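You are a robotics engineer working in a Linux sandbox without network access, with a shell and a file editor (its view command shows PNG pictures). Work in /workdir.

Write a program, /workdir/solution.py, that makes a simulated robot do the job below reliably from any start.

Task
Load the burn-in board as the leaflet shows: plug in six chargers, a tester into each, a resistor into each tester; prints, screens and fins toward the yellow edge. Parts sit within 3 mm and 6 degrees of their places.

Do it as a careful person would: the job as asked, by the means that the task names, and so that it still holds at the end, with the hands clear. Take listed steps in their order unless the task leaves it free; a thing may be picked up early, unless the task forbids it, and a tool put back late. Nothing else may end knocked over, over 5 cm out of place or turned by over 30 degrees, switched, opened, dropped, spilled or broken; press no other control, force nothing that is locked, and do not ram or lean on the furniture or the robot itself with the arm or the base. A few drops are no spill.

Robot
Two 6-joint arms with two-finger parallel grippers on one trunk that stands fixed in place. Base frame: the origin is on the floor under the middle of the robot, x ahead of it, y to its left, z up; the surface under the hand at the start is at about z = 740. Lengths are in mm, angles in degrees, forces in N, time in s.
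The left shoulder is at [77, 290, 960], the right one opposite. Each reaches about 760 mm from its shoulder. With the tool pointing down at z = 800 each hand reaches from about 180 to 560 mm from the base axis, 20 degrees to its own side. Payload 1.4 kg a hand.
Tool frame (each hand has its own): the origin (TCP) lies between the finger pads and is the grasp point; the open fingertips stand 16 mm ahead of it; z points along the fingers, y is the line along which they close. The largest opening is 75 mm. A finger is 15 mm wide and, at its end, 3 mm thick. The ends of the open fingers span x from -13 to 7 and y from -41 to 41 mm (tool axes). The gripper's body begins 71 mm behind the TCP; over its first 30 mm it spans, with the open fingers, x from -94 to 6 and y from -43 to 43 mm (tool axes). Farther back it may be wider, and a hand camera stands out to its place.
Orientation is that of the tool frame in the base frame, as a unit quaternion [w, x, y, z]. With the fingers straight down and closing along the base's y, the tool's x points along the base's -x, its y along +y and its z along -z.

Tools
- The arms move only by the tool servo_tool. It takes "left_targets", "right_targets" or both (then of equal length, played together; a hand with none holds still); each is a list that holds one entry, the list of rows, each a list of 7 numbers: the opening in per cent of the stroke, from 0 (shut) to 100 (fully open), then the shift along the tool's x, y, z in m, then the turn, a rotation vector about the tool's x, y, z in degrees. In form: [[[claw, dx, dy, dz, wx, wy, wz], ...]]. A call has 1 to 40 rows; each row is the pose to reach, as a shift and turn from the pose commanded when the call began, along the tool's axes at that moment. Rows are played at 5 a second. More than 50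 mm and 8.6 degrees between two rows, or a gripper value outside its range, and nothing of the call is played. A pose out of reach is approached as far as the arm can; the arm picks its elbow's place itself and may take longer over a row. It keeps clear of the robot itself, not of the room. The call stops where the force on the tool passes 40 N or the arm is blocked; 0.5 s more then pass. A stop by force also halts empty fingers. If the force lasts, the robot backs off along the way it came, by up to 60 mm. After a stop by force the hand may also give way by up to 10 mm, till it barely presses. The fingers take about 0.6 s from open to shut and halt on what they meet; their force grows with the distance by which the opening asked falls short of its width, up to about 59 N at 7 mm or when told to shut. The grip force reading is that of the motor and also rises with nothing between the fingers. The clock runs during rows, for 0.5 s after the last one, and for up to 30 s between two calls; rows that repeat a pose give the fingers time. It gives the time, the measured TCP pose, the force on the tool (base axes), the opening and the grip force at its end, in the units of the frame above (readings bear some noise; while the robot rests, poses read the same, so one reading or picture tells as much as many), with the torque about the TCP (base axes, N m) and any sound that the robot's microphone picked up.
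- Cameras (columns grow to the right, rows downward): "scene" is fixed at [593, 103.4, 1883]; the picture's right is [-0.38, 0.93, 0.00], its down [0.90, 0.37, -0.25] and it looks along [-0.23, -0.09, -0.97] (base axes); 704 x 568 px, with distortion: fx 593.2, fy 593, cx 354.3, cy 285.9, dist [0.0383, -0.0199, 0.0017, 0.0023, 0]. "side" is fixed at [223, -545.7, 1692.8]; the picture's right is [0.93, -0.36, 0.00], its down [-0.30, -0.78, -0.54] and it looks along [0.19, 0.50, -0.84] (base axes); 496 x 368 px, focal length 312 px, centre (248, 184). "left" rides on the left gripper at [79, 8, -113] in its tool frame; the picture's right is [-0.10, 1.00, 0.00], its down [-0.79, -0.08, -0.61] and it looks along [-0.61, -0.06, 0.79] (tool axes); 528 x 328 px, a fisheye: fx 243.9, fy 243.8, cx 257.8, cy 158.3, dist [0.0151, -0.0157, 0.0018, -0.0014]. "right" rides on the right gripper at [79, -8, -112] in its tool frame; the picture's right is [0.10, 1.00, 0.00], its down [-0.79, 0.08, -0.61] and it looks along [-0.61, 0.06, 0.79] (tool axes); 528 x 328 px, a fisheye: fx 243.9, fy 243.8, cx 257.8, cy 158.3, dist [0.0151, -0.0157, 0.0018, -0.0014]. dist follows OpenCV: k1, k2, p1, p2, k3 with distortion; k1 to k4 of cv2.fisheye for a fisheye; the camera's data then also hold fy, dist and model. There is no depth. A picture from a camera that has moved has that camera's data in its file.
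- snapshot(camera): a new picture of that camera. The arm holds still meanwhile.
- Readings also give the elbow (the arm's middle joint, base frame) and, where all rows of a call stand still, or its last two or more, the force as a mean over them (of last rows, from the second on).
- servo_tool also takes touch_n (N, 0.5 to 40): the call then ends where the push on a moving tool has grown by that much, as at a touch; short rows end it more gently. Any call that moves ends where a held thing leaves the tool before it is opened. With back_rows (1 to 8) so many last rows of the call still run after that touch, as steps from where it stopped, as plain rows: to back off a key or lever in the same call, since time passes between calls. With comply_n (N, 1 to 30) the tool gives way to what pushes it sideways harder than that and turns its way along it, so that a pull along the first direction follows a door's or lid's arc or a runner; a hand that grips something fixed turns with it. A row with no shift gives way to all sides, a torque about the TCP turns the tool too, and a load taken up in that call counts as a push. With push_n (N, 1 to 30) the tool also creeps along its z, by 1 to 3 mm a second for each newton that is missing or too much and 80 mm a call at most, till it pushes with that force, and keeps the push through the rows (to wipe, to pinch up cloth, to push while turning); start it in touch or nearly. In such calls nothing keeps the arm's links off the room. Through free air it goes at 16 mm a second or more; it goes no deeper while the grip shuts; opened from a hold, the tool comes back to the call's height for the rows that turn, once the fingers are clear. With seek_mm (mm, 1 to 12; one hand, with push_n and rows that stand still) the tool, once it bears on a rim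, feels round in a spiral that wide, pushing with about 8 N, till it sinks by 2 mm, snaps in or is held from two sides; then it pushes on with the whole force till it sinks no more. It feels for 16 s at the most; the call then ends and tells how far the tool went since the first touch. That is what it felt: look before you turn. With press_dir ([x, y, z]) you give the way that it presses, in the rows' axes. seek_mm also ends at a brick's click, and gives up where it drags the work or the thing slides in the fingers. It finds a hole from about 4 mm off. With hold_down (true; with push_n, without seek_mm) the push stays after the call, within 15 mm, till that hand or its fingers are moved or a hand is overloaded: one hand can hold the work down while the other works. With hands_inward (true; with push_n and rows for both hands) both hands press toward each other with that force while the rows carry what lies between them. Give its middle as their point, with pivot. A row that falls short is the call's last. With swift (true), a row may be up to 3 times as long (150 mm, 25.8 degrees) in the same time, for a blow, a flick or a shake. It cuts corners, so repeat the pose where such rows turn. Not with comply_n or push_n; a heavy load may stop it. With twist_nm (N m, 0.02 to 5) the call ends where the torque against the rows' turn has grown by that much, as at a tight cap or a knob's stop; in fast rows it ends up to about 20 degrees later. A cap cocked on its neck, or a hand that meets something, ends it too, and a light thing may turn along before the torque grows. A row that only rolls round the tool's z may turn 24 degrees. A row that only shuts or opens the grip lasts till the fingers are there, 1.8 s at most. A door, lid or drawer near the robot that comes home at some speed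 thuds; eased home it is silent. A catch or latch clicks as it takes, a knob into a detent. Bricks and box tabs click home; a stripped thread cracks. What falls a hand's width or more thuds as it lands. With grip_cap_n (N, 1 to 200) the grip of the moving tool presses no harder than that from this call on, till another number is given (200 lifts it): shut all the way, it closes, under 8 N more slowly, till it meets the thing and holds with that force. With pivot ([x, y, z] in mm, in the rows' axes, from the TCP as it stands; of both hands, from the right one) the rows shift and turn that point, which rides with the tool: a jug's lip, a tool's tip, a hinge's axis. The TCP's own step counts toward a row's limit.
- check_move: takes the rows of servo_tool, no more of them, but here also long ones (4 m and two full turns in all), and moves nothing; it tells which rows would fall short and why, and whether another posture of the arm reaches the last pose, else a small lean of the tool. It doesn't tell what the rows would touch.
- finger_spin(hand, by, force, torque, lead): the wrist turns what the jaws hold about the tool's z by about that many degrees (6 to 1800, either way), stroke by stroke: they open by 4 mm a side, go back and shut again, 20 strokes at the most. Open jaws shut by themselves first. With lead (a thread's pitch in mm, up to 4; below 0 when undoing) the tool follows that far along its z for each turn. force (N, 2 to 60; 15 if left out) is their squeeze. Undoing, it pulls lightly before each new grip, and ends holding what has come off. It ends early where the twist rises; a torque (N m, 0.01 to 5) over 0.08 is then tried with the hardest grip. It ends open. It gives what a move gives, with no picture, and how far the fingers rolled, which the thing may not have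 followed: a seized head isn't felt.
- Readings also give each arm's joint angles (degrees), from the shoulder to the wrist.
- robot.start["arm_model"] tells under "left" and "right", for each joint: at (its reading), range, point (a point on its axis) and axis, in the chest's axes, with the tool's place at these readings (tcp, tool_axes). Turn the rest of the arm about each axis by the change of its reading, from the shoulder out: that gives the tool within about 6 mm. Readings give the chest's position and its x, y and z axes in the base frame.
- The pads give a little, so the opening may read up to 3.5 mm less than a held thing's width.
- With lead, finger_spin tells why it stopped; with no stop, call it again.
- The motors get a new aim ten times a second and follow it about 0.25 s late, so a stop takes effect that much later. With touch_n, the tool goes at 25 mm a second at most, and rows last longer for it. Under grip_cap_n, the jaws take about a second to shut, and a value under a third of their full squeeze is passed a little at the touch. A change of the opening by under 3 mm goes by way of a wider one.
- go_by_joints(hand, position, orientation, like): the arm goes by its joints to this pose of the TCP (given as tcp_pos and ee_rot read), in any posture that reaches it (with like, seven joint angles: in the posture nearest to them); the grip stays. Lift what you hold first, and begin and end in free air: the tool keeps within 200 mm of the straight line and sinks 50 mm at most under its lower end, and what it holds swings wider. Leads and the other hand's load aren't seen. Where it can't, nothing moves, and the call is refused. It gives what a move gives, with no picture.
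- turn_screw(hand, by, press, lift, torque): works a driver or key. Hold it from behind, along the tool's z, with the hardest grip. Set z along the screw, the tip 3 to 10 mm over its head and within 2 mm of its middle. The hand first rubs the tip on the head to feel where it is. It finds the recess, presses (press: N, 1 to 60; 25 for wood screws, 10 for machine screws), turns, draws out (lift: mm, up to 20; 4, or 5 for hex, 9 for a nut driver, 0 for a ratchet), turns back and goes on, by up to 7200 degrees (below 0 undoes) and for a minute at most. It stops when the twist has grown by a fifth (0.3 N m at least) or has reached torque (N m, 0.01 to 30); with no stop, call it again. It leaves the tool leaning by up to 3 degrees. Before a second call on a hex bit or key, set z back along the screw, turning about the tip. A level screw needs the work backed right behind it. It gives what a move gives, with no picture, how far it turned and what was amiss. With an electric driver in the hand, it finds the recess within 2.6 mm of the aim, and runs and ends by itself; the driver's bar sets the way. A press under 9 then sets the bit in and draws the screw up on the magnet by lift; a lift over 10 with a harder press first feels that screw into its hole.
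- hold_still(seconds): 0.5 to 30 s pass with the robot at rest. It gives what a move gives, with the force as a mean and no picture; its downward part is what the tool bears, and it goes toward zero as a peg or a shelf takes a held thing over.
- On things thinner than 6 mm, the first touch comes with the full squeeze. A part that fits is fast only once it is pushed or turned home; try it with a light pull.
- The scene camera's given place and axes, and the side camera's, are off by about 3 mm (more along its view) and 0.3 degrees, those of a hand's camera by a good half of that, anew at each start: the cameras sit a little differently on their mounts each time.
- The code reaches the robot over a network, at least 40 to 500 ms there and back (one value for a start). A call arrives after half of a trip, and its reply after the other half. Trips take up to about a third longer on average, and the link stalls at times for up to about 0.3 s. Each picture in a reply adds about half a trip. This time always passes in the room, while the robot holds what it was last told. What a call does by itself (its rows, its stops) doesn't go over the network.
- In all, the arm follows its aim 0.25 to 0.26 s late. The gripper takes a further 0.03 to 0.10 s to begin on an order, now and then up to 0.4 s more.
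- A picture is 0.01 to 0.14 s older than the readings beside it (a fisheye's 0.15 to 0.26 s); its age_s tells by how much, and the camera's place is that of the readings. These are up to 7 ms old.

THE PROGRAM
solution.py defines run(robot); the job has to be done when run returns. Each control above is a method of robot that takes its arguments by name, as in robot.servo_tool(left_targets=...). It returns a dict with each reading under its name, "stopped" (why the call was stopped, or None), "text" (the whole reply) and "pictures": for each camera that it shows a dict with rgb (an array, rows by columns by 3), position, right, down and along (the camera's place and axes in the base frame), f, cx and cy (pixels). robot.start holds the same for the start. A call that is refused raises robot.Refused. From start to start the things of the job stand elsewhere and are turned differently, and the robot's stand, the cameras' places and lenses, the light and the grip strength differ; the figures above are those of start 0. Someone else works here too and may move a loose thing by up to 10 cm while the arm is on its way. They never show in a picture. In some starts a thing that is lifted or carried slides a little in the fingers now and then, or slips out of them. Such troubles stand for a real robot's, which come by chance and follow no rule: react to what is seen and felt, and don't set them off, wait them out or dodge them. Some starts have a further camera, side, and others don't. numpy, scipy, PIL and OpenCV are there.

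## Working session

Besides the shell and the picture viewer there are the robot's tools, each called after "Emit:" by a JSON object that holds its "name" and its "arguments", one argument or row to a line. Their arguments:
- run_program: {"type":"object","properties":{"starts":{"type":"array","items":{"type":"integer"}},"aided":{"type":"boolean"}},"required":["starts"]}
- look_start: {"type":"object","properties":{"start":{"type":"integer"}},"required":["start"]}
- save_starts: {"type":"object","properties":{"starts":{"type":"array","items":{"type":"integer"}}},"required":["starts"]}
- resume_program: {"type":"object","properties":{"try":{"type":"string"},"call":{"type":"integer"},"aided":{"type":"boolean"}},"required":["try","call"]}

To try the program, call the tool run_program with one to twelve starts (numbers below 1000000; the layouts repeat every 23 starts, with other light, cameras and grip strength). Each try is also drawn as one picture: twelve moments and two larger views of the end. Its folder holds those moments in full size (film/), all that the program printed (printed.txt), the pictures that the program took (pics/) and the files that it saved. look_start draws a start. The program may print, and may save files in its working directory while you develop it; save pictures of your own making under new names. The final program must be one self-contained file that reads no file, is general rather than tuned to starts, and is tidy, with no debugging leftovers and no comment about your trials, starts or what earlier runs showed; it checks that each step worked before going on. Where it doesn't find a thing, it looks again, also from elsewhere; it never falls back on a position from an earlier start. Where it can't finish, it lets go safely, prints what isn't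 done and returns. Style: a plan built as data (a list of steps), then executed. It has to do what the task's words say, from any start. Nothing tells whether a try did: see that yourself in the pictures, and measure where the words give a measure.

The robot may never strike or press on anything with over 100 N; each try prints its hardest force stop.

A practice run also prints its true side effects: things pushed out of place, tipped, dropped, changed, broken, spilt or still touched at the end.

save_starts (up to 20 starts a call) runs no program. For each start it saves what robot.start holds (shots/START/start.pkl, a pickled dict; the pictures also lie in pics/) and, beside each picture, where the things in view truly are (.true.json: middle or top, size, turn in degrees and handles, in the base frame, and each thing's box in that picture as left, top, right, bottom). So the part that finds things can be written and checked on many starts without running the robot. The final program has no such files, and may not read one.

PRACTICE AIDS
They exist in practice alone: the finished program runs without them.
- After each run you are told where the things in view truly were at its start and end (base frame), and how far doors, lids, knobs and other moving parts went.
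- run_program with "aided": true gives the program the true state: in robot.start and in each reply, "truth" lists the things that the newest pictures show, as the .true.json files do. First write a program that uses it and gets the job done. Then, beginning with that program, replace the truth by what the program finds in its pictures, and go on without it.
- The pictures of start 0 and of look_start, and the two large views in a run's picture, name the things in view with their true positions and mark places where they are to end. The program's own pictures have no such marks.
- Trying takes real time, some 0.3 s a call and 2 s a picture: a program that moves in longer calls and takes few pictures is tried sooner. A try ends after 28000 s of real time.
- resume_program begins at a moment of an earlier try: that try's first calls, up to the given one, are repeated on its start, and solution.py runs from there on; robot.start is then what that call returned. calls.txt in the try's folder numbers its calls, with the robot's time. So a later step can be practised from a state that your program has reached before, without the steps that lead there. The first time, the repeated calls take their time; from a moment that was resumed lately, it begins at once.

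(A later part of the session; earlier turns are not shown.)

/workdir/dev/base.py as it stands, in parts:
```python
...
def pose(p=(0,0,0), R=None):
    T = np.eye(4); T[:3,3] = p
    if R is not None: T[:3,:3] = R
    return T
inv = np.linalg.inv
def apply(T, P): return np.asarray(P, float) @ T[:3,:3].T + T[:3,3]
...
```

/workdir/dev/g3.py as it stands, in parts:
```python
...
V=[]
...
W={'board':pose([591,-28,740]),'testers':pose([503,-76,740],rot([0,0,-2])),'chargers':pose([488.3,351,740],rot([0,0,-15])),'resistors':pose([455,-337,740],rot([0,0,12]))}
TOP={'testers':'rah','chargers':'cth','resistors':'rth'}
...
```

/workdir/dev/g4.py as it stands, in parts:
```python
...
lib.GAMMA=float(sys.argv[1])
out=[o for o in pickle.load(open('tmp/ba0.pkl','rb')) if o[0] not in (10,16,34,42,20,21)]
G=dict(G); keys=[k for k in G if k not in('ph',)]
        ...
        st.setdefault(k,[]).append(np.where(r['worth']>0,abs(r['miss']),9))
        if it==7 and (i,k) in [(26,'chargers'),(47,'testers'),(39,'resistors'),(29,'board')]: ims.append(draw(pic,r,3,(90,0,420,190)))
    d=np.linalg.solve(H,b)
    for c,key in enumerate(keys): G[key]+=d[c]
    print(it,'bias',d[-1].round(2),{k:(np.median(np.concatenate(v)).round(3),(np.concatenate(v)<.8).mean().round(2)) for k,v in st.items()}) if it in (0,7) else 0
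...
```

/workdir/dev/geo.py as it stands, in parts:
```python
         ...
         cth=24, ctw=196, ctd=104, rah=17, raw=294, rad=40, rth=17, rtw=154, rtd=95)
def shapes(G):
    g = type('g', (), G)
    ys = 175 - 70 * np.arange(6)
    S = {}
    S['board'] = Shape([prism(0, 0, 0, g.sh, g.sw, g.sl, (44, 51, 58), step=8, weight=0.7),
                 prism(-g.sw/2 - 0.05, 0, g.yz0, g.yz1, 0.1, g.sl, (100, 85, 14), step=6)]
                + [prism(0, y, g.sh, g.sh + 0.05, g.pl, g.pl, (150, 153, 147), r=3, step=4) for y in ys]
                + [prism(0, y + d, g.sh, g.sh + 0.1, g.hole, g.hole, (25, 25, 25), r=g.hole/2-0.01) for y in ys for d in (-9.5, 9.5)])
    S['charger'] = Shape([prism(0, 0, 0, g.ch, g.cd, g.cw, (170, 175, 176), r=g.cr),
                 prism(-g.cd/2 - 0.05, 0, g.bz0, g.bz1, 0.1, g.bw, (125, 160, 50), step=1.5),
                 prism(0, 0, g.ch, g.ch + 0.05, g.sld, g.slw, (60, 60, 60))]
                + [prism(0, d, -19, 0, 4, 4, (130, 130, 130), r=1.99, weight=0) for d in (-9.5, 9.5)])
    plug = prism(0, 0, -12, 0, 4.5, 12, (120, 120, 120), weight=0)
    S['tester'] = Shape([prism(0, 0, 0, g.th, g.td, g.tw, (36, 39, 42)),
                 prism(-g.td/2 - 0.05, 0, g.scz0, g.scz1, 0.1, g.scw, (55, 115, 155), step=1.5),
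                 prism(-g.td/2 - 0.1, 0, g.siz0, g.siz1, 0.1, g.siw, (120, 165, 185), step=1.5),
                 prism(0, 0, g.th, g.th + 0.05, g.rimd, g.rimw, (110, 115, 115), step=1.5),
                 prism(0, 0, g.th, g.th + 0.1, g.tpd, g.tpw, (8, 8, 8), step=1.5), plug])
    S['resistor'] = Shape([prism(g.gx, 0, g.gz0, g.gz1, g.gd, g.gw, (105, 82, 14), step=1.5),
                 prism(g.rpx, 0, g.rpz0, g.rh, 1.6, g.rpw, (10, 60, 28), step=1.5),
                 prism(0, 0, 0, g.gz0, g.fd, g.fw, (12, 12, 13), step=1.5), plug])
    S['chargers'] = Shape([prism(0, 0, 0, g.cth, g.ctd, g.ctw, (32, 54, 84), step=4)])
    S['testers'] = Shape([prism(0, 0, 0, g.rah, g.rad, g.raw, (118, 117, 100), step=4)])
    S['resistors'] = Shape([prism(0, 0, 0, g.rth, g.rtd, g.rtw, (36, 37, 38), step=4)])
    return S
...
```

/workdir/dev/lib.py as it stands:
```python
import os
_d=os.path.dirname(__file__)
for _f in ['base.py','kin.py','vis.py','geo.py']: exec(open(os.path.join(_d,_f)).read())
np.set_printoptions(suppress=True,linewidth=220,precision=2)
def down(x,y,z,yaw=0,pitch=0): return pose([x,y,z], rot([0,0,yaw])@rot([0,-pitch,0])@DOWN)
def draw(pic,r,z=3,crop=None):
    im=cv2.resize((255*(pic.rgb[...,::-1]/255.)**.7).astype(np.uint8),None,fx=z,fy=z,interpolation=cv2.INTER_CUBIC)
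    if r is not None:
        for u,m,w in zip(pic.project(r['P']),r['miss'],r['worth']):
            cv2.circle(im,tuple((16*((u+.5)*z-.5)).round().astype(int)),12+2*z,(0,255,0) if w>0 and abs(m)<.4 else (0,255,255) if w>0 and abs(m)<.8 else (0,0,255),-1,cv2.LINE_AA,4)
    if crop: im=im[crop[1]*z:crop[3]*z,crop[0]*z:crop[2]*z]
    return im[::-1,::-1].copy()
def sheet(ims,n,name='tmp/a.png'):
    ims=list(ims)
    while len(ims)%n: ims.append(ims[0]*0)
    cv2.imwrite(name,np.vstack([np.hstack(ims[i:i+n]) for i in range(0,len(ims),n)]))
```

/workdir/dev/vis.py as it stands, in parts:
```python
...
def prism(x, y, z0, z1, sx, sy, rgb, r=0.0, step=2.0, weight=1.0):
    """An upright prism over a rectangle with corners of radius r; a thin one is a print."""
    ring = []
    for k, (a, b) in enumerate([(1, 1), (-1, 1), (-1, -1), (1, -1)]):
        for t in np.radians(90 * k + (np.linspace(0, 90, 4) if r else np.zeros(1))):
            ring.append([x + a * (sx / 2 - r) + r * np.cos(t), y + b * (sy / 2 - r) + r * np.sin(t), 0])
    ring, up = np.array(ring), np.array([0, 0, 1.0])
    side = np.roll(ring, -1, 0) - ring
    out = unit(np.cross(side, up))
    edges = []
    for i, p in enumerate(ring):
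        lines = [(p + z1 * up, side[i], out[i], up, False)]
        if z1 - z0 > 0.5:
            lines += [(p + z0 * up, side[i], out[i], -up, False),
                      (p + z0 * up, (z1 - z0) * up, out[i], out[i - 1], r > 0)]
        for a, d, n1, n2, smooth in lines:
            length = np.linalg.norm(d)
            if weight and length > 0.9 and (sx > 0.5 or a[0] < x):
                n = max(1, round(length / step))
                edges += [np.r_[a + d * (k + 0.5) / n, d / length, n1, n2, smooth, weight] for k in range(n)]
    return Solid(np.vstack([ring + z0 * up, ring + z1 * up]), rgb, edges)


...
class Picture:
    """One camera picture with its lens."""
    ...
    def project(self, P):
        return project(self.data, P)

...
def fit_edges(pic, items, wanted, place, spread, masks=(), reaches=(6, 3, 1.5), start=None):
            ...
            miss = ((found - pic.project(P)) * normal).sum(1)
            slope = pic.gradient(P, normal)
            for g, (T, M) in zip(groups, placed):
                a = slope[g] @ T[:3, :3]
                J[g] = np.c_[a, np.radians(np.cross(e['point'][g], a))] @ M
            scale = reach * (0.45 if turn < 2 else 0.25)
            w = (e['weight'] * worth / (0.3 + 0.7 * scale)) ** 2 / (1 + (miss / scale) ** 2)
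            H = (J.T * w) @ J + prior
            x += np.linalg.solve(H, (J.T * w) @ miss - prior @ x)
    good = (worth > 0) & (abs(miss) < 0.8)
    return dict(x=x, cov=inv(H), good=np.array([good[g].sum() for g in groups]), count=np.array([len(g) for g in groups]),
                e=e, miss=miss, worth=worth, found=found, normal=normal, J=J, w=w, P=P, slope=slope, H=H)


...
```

View /workdir/tmp/a.png

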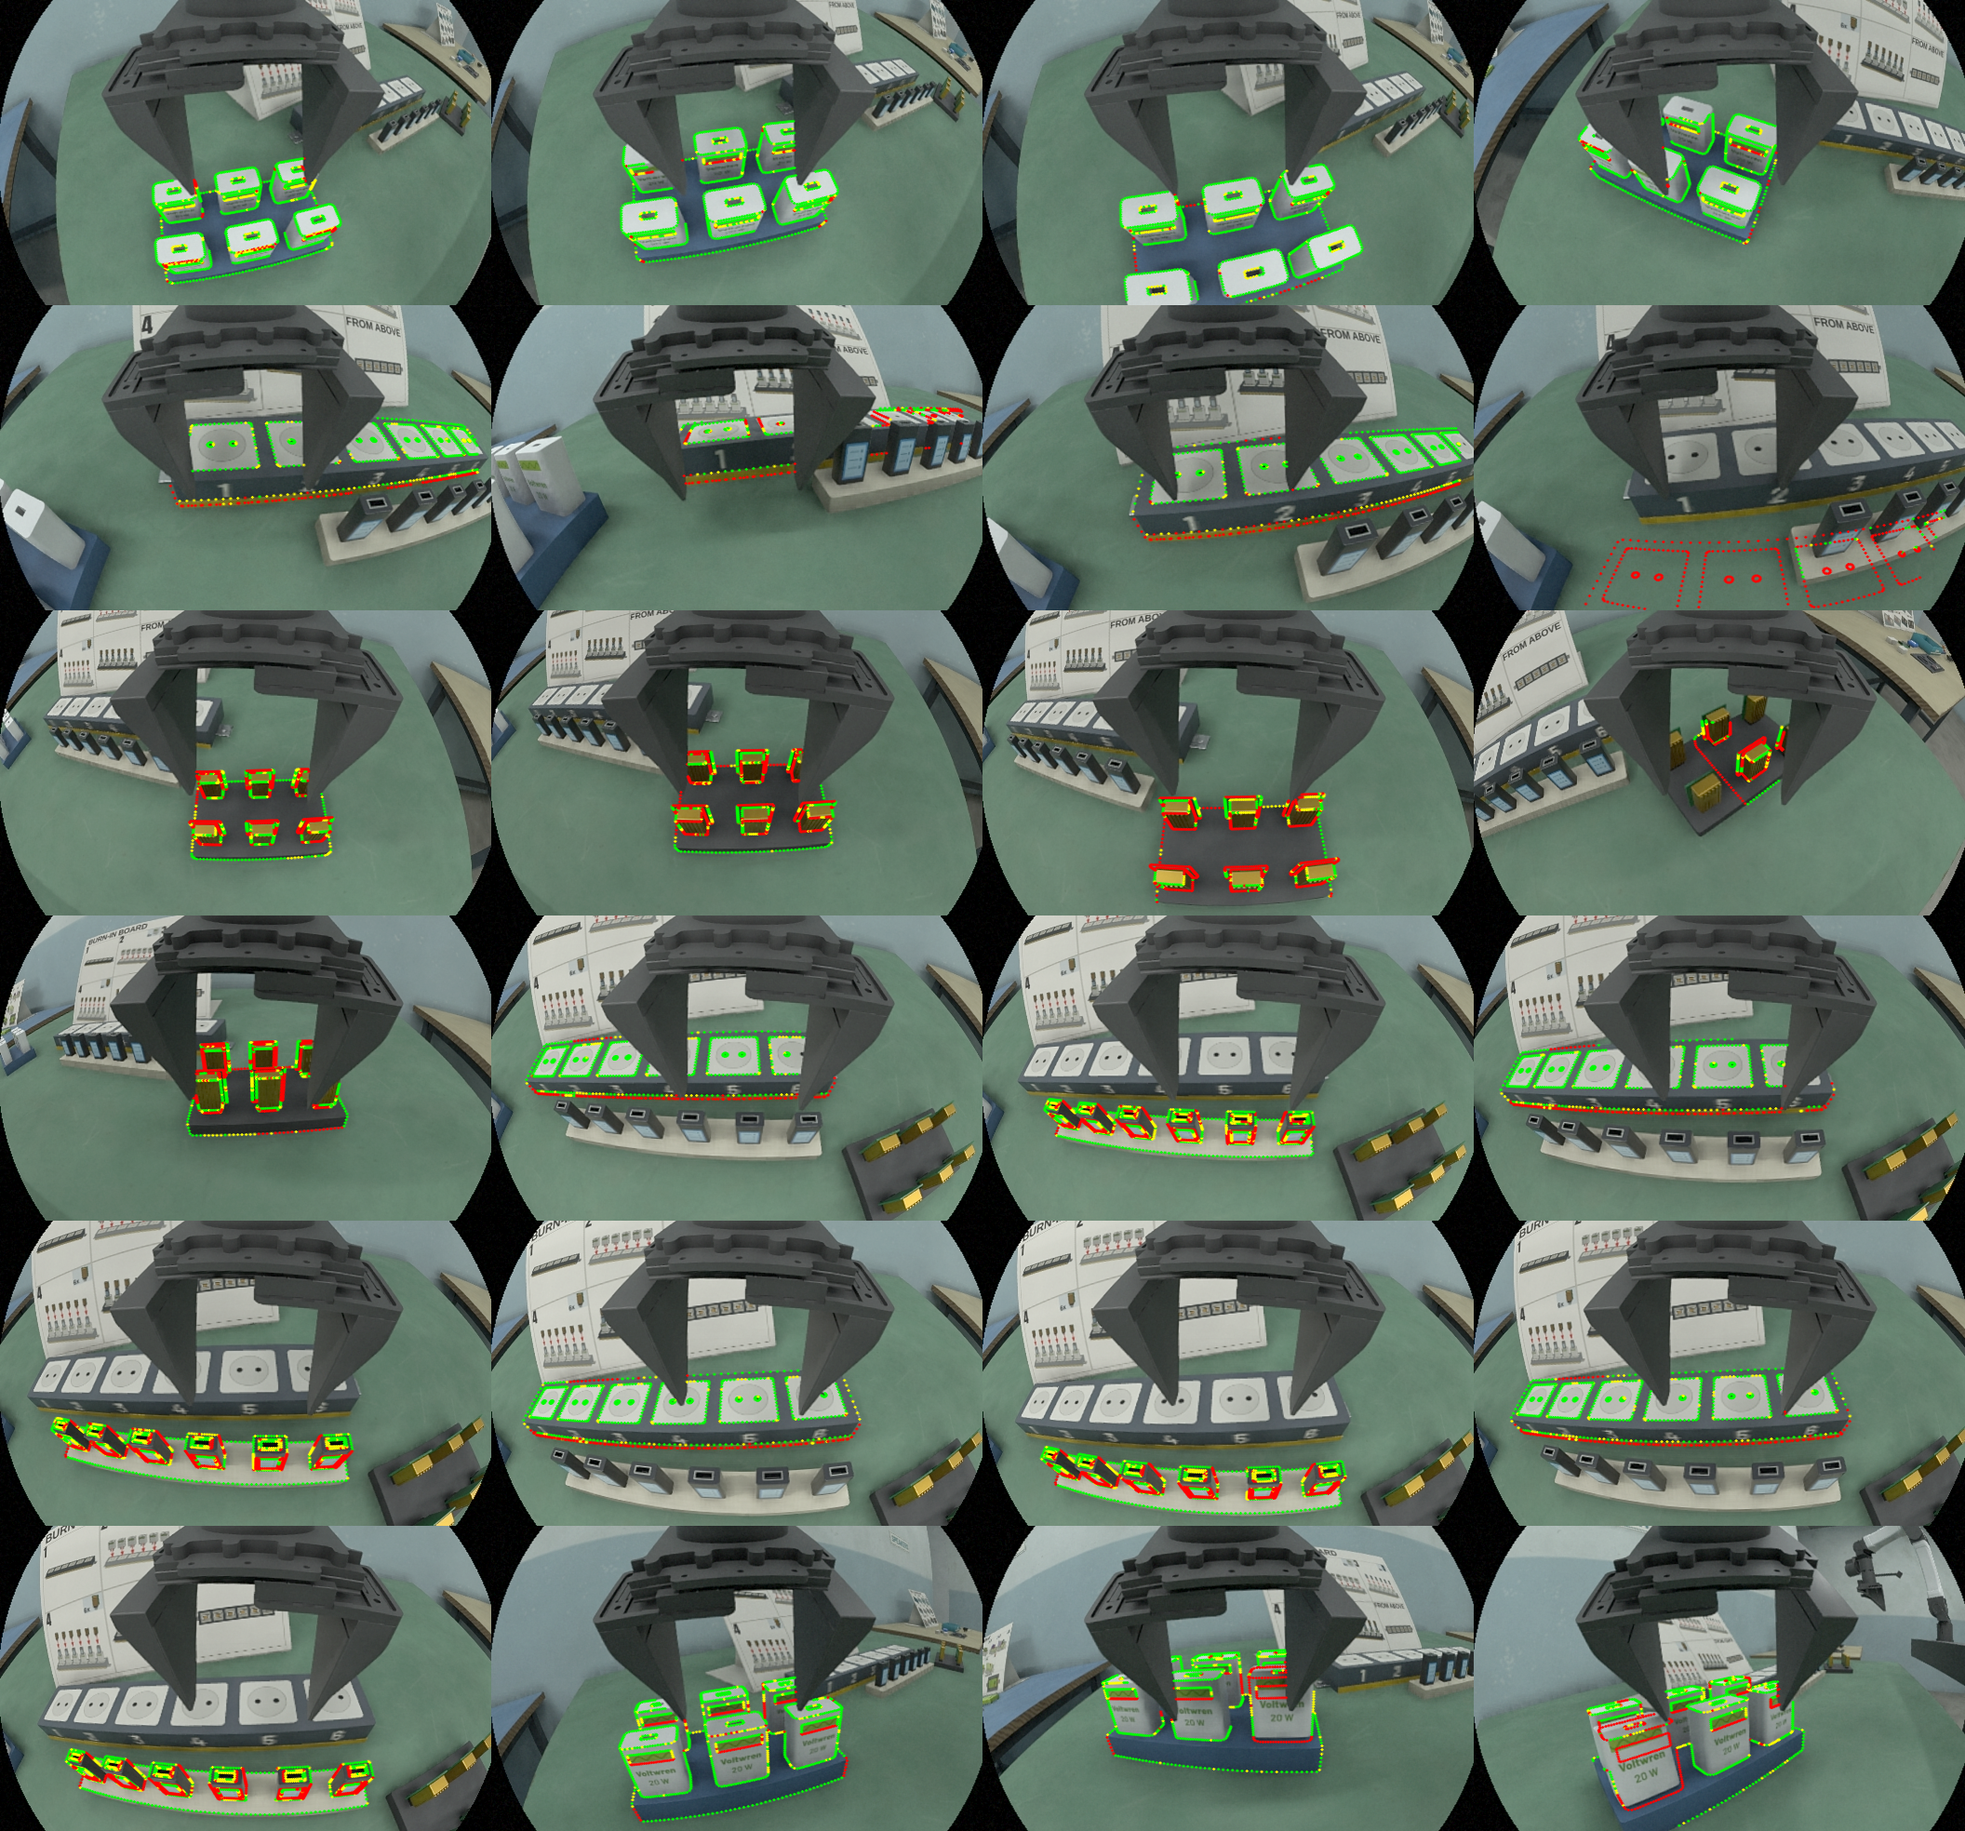

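```bash
cd /workdir; python3 - <<'E'
s=open('dev/vis.py').read()
s=s.replace("""            x += np.linalg.solve(H, (J.T * w) @ miss - prior @ x)
""","""            dx = np.linalg.solve(H, (J.T * w) @ miss - prior @ x)
            x, miss = x + dx, miss - J @ dx
""")
open('dev/vis.py','w').write(s)
s=open('dev/g4.py').read()
s=s.replace("G[key]+=d[c]","G[key]+=np.clip(d[c],-1.5,1.5)").replace("(10,16,34,42,20,21)","(8,10,16,24,25,34,42,20,21)")
open('dev/g4.py','w').write(s)
E
python3 dev/g4.py 1 | sed 's/np.float64//g'; python3 dev/g4.py 2.2 | sed 's/np.float64//g'
```

```text
0 bias 0.1 {'chargers': ((0.209), (0.89)), 'board': ((0.242), (0.83)), 'resistors': ((0.86), (0.49)), 'testers': ((0.786), (0.5))}
7 bias 0.1 {'chargers': ((0.098), (0.95)), 'board': ((0.188), (0.89)), 'resistors': ((0.47), (0.57)), 'testers': ((0.299), (0.74))}
{'sh': 36.0, 'sw': 75.47, 'sl': 429.72, 'pl': 56.0, 'ph': 0.3, 'yz1': 9.58, 'yz0': 0.14, 'hole': 6.06, 'ch': 51.32, 'cw': 46.11, 'cd': 26.14, 'cr': 4.87, 'bw': 35.97, 'bz0': 37.76, 'bz1': 45.49, 'slw': 13.0, 'sld': 4.95, 'th': 41.0, 'tw': 22.63, 'td': 12.94, 'scw': 16.54, 'scz0': 4.94, 'scz1': 30.42, 'siw': 16.21, 'siz0': 5.03, 'siz1': 29.84, 'rimw': 14.87, 'rimd': 7.73, 'tpw': 11.83, 'tpd': 4.28, 'rh': 42.9, 'rpz0': 6.22, 'rpx': 4.3, 'rpw': 29.59, 'gx': -2.05, 'gd': 11.08, 'gw': 21.36, 'gz0': 6.92, 'gz1': 40.46, 'fw': 17.52, 'fd': 10.73, 'cth': 24.81, 'ctw': 194.82, 'ctd': 103.56, 'rah': 17.17, 'raw': 290.71, 'rad': 39.55, 'rth': 15.16, 'rtw': 154.0, 'rtd': 94.69}
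0 bias -0.2 {'chargers': ((0.227), (0.89)), 'board': ((0.301), (0.8)), 'resistors': ((1.076), (0.45)), 'testers': ((0.787), (0.51))}
7 bias -0.11 {'chargers': ((0.105), (0.93)), 'board': ((0.117), (0.95)), 'resistors': ((0.578), (0.53)), 'testers': ((0.295), (0.76))}
{'sh': 35.03, 'sw': 75.47, 'sl': 429.4, 'pl': 56.0, 'ph': 0.3, 'yz1': 7.92, 'yz0': -2.25, 'hole': 6.28, 'ch': 51.27, 'cw': 45.92, 'cd': 25.97, 'cr': 4.74, 'bw': 36.23, 'bz0': 37.4, 'bz1': 45.69, 'slw': 13.0, 'sld': 5.11, 'th': 41.0, 'tw': 22.13, 'td': 13.2, 'scw': 16.31, 'scz0': 5.28, 'scz1': 29.85, 'siw': 15.89, 'siz0': 5.33, 'siz1': 29.11, 'rimw': 14.95, 'rimd': 8.0, 'tpw': 11.68, 'tpd': 3.91, 'rh': 43.11, 'rpz0': 6.0, 'rpx': 4.25, 'rpw': 29.95, 'gx': -2.5, 'gd': 11.19, 'gw': 21.07, 'gz0': 7.37, 'gz1': 40.84, 'fw': 17.48, 'fd': 10.89, 'cth': 24.79, 'ctw': 194.19, 'ctd': 103.61, 'rah': 17.34, 'raw': 290.24, 'rad': 39.53, 'rth': 15.06, 'rtw': 154.0, 'rtd': 95.04}
```

```bash
cd /workdir; sed -i 's/n = max(1, round(length \/ step))/n = max(1, int(length \/ step + 0.4567))/' dev/vis.py; cat >> dev/g4.py <<'E'
pickle.dump(G,open('tmp/G.pkl','wb'))
E
cat > dev/g5.py <<'E'
from g3 import *
G=pickle.load(open('tmp/G.pkl','rb')); out={(i,k):C for i,k,C in pickle.load(open('tmp/ba1.pkl','rb'))}
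def face(i,k,slot,x=None,y=None):
    pic=Picture(V[i][3]['pictures'][V[i][1]]); s=8
    Y,Z=np.meshgrid(np.arange(24*s,-24*s,-1)/s,np.arange(55*s,-3*s,-1)/s)
    P=np.stack([0*Y+x,Y,Z],-1) if x is not None else np.stack([-Y,0*Y+y,Z],-1)
    uv=pic.project(apply(inv(out[i,k])@W[k]@pose([*SLOTS[k][slot],G[TOP[k]]]),P)).astype(np.float32)
    im=(255*(cv2.remap(pic.rgb,uv,None,cv2.INTER_CUBIC).clip(0,255)/255)**.6).astype(np.uint8)[...,::-1].copy()
    im[::5*s,::4]=(0,0,255); im[::4,4*s::5*s]=(0,0,255); im[55*s]=255; im[::2,24*s]=255
    return im
sheet([face(26,'chargers',1,-13),face(47,'testers',4,-6.5),face(31,'testers',1,-6.5),face(48,'testers',5,-6.5),face(38,'resistors',1,-8),face(38,'resistors',1,3.5),face(41,'resistors',2,y=-10.7),face(41,'resistors',2,y=-15)],4)
E
python3 dev/g4.py 1.6 | sed 's/np.float64//g'; python3 dev/g5.py
```

```text
0 bias 0.16 {'chargers': ((0.2), (0.9)), 'board': ((0.271), (0.82)), 'resistors': ((0.954), (0.47)), 'testers': ((0.782), (0.51))}
7 bias 0.05 {'chargers': ((0.095), (0.95)), 'board': ((0.115), (0.95)), 'resistors': ((0.487), (0.56)), 'testers': ((0.175), (0.86))}
{'sh': 37.14, 'sw': 75.47, 'sl': 429.39, 'pl': 55.87, 'ph': 0.3, 'yz1': 10.09, 'yz0': 0.09, 'hole': 6.32, 'ch': 51.22, 'cw': 45.93, 'cd': 25.99, 'cr': 4.79, 'bw': 36.12, 'bz0': 37.46, 'bz1': 45.55, 'slw': 12.65, 'sld': 5.1, 'th': 44.26, 'tw': 22.87, 'td': 13.13, 'scw': 16.38, 'scz0': 5.73, 'scz1': 31.77, 'siw': 16.3, 'siz0': 5.79, 'siz1': 31.48, 'rimw': 15.07, 'rimd': 7.78, 'tpw': 12.04, 'tpd': 4.25, 'rh': 43.43, 'rpz0': 6.21, 'rpx': 4.32, 'rpw': 29.98, 'gx': -2.36, 'gd': 11.13, 'gw': 21.23, 'gz0': 7.41, 'gz1': 41.09, 'fw': 17.66, 'fd': 10.8, 'cth': 24.83, 'ctw': 194.48, 'ctd': 103.52, 'rah': 16.35, 'raw': 295.49, 'rad': 39.84, 'rth': 15.06, 'rtw': 155.31, 'rtd': 95.31}
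```

View /workdir/tmp/a.png

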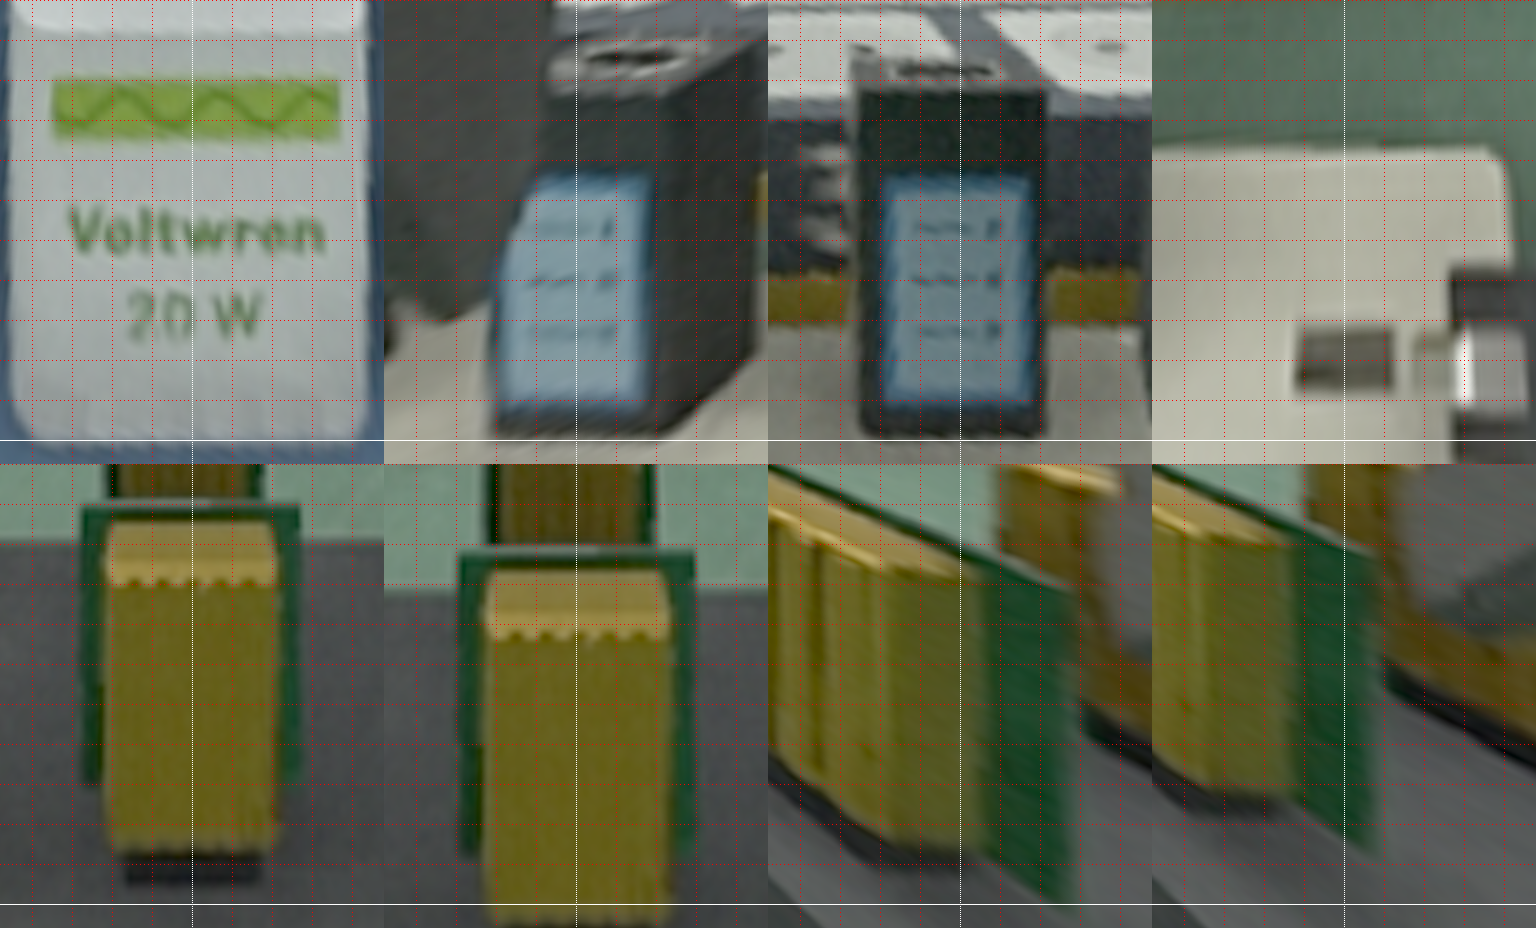

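```bash
cd /workdir; python3 - <<'E'
import re
s=open('dev/geo.py').read()
i=s.index('def shapes')
s='''G = dict(sh=37, sw=75.5, sl=430, pl=56, yz1=10, yz0=0.1, hole=6.3,
         ch=51.2, cw=46, cd=26, cr=4.8, bw=36.1, bz0=37.5, bz1=45.5, slw=12.6, sld=5.1,
         th=43, tw=23, td=13, scw=19, scz0=4, scz1=33, rimw=15, rimd=8, tpw=12.2, tpd=4.5,
         rh=43, rpz0=6, rpx=4.8, rpw=30, gx=-2, gd=12, gw=21.5, gz0=6.5, gz1=41, fw=18, fd=10,
         cth=25, ctw=194.5, ctd=103.5, rah=15, raw=294, rad=40, rth=15, rtw=155, rtd=95)
'''+s[i:]
s=s.replace("""(55, 115, 155), step=1.5),
                 prism(-g.td/2 - 0.1, 0, g.siz0, g.siz1, 0.1, g.siw, (120, 165, 185), step=1.5),""","(55, 110, 150), step=1.5),")
open('dev/geo.py','w').write(s)
s=open('dev/g4.py').read()
s=s.replace("42,20,21)","42,20,21,48)").replace("[(26,'chargers'),(47,'testers'),(39,'resistors'),(29,'board')]: ims.append(draw(pic,r,3,(90,0,420,190)))","[(38,'resistors'),(46,'testers'),(39,'resistors'),(41,'resistors')]: ims.append(draw(pic,r,4,(160,30,370,170)))\n        if it==7: print(i,k[:3],(r['good'].sum()/r['count'].sum()).round(2),end='; ')")
open('dev/g4.py','w').write(s)
E
python3 dev/g3.py >/dev/null; python3 dev/g4.py 1.6 | sed 's/np.float64//g'
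```

```text
0 bias 0.1 {'chargers': ((0.113), (0.95)), 'board': ((0.11), (0.95)), 'resistors': ((0.713), (0.51)), 'testers': ((0.497), (0.62))}
0 cha 0.89; 1 cha 0.97; 2 cha 0.95; 3 cha 0.96; 7 boa 0.97; 9 boa 0.96; 13 res 0.48; 14 res 0.51; 15 res 0.41; 17 res 0.57; 18 boa 0.94; 18 tes 0.94; 19 boa 0.93; 19 tes 0.91; 23 cha 0.97; 26 cha 0.96; 29 boa 0.98; 30 boa 0.94; 30 tes 0.87; 31 boa 0.92; 31 tes 0.74; 32 boa 0.93; 32 tes 0.83; 33 boa 0.94; 33 tes 0.87; 36 boa 0.98; 37 res 0.62; 38 res 0.63; 39 res 0.67; 40 res 0.51; 41 res 0.62; 45 boa 0.98; 46 boa 0.97; 46 tes 0.89; 47 tes 0.66; 7 bias 0.04 {'chargers': ((0.095), (0.95)), 'board': ((0.114), (0.96)), 'resistors': ((0.486), (0.56)), 'testers': ((0.181), (0.85))}
{'sh': 37.19, 'sw': 75.46, 'sl': 429.23, 'pl': 55.88, 'yz1': 10.14, 'yz0': 0.11, 'hole': 6.31, 'ch': 51.22, 'cw': 45.93, 'cd': 25.99, 'cr': 4.79, 'bw': 36.11, 'bz0': 37.46, 'bz1': 45.55, 'slw': 12.65, 'sld': 5.09, 'th': 44.29, 'tw': 22.87, 'td': 13.18, 'scw': 16.63, 'scz0': 5.63, 'scz1': 31.71, 'rimw': 15.07, 'rimd': 7.79, 'tpw': 12.05, 'tpd': 4.26, 'rh': 43.45, 'rpz0': 6.25, 'rpx': 4.3, 'rpw': 29.98, 'gx': -2.38, 'gd': 11.13, 'gw': 21.24, 'gz0': 7.42, 'gz1': 41.11, 'fw': 17.65, 'fd': 10.8, 'cth': 24.83, 'ctw': 194.39, 'ctd': 103.51, 'rah': 15.03, 'raw': 295.51, 'rad': 39.88, 'rth': 15.06, 'rtw': 155.31, 'rtd': 95.32}
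```

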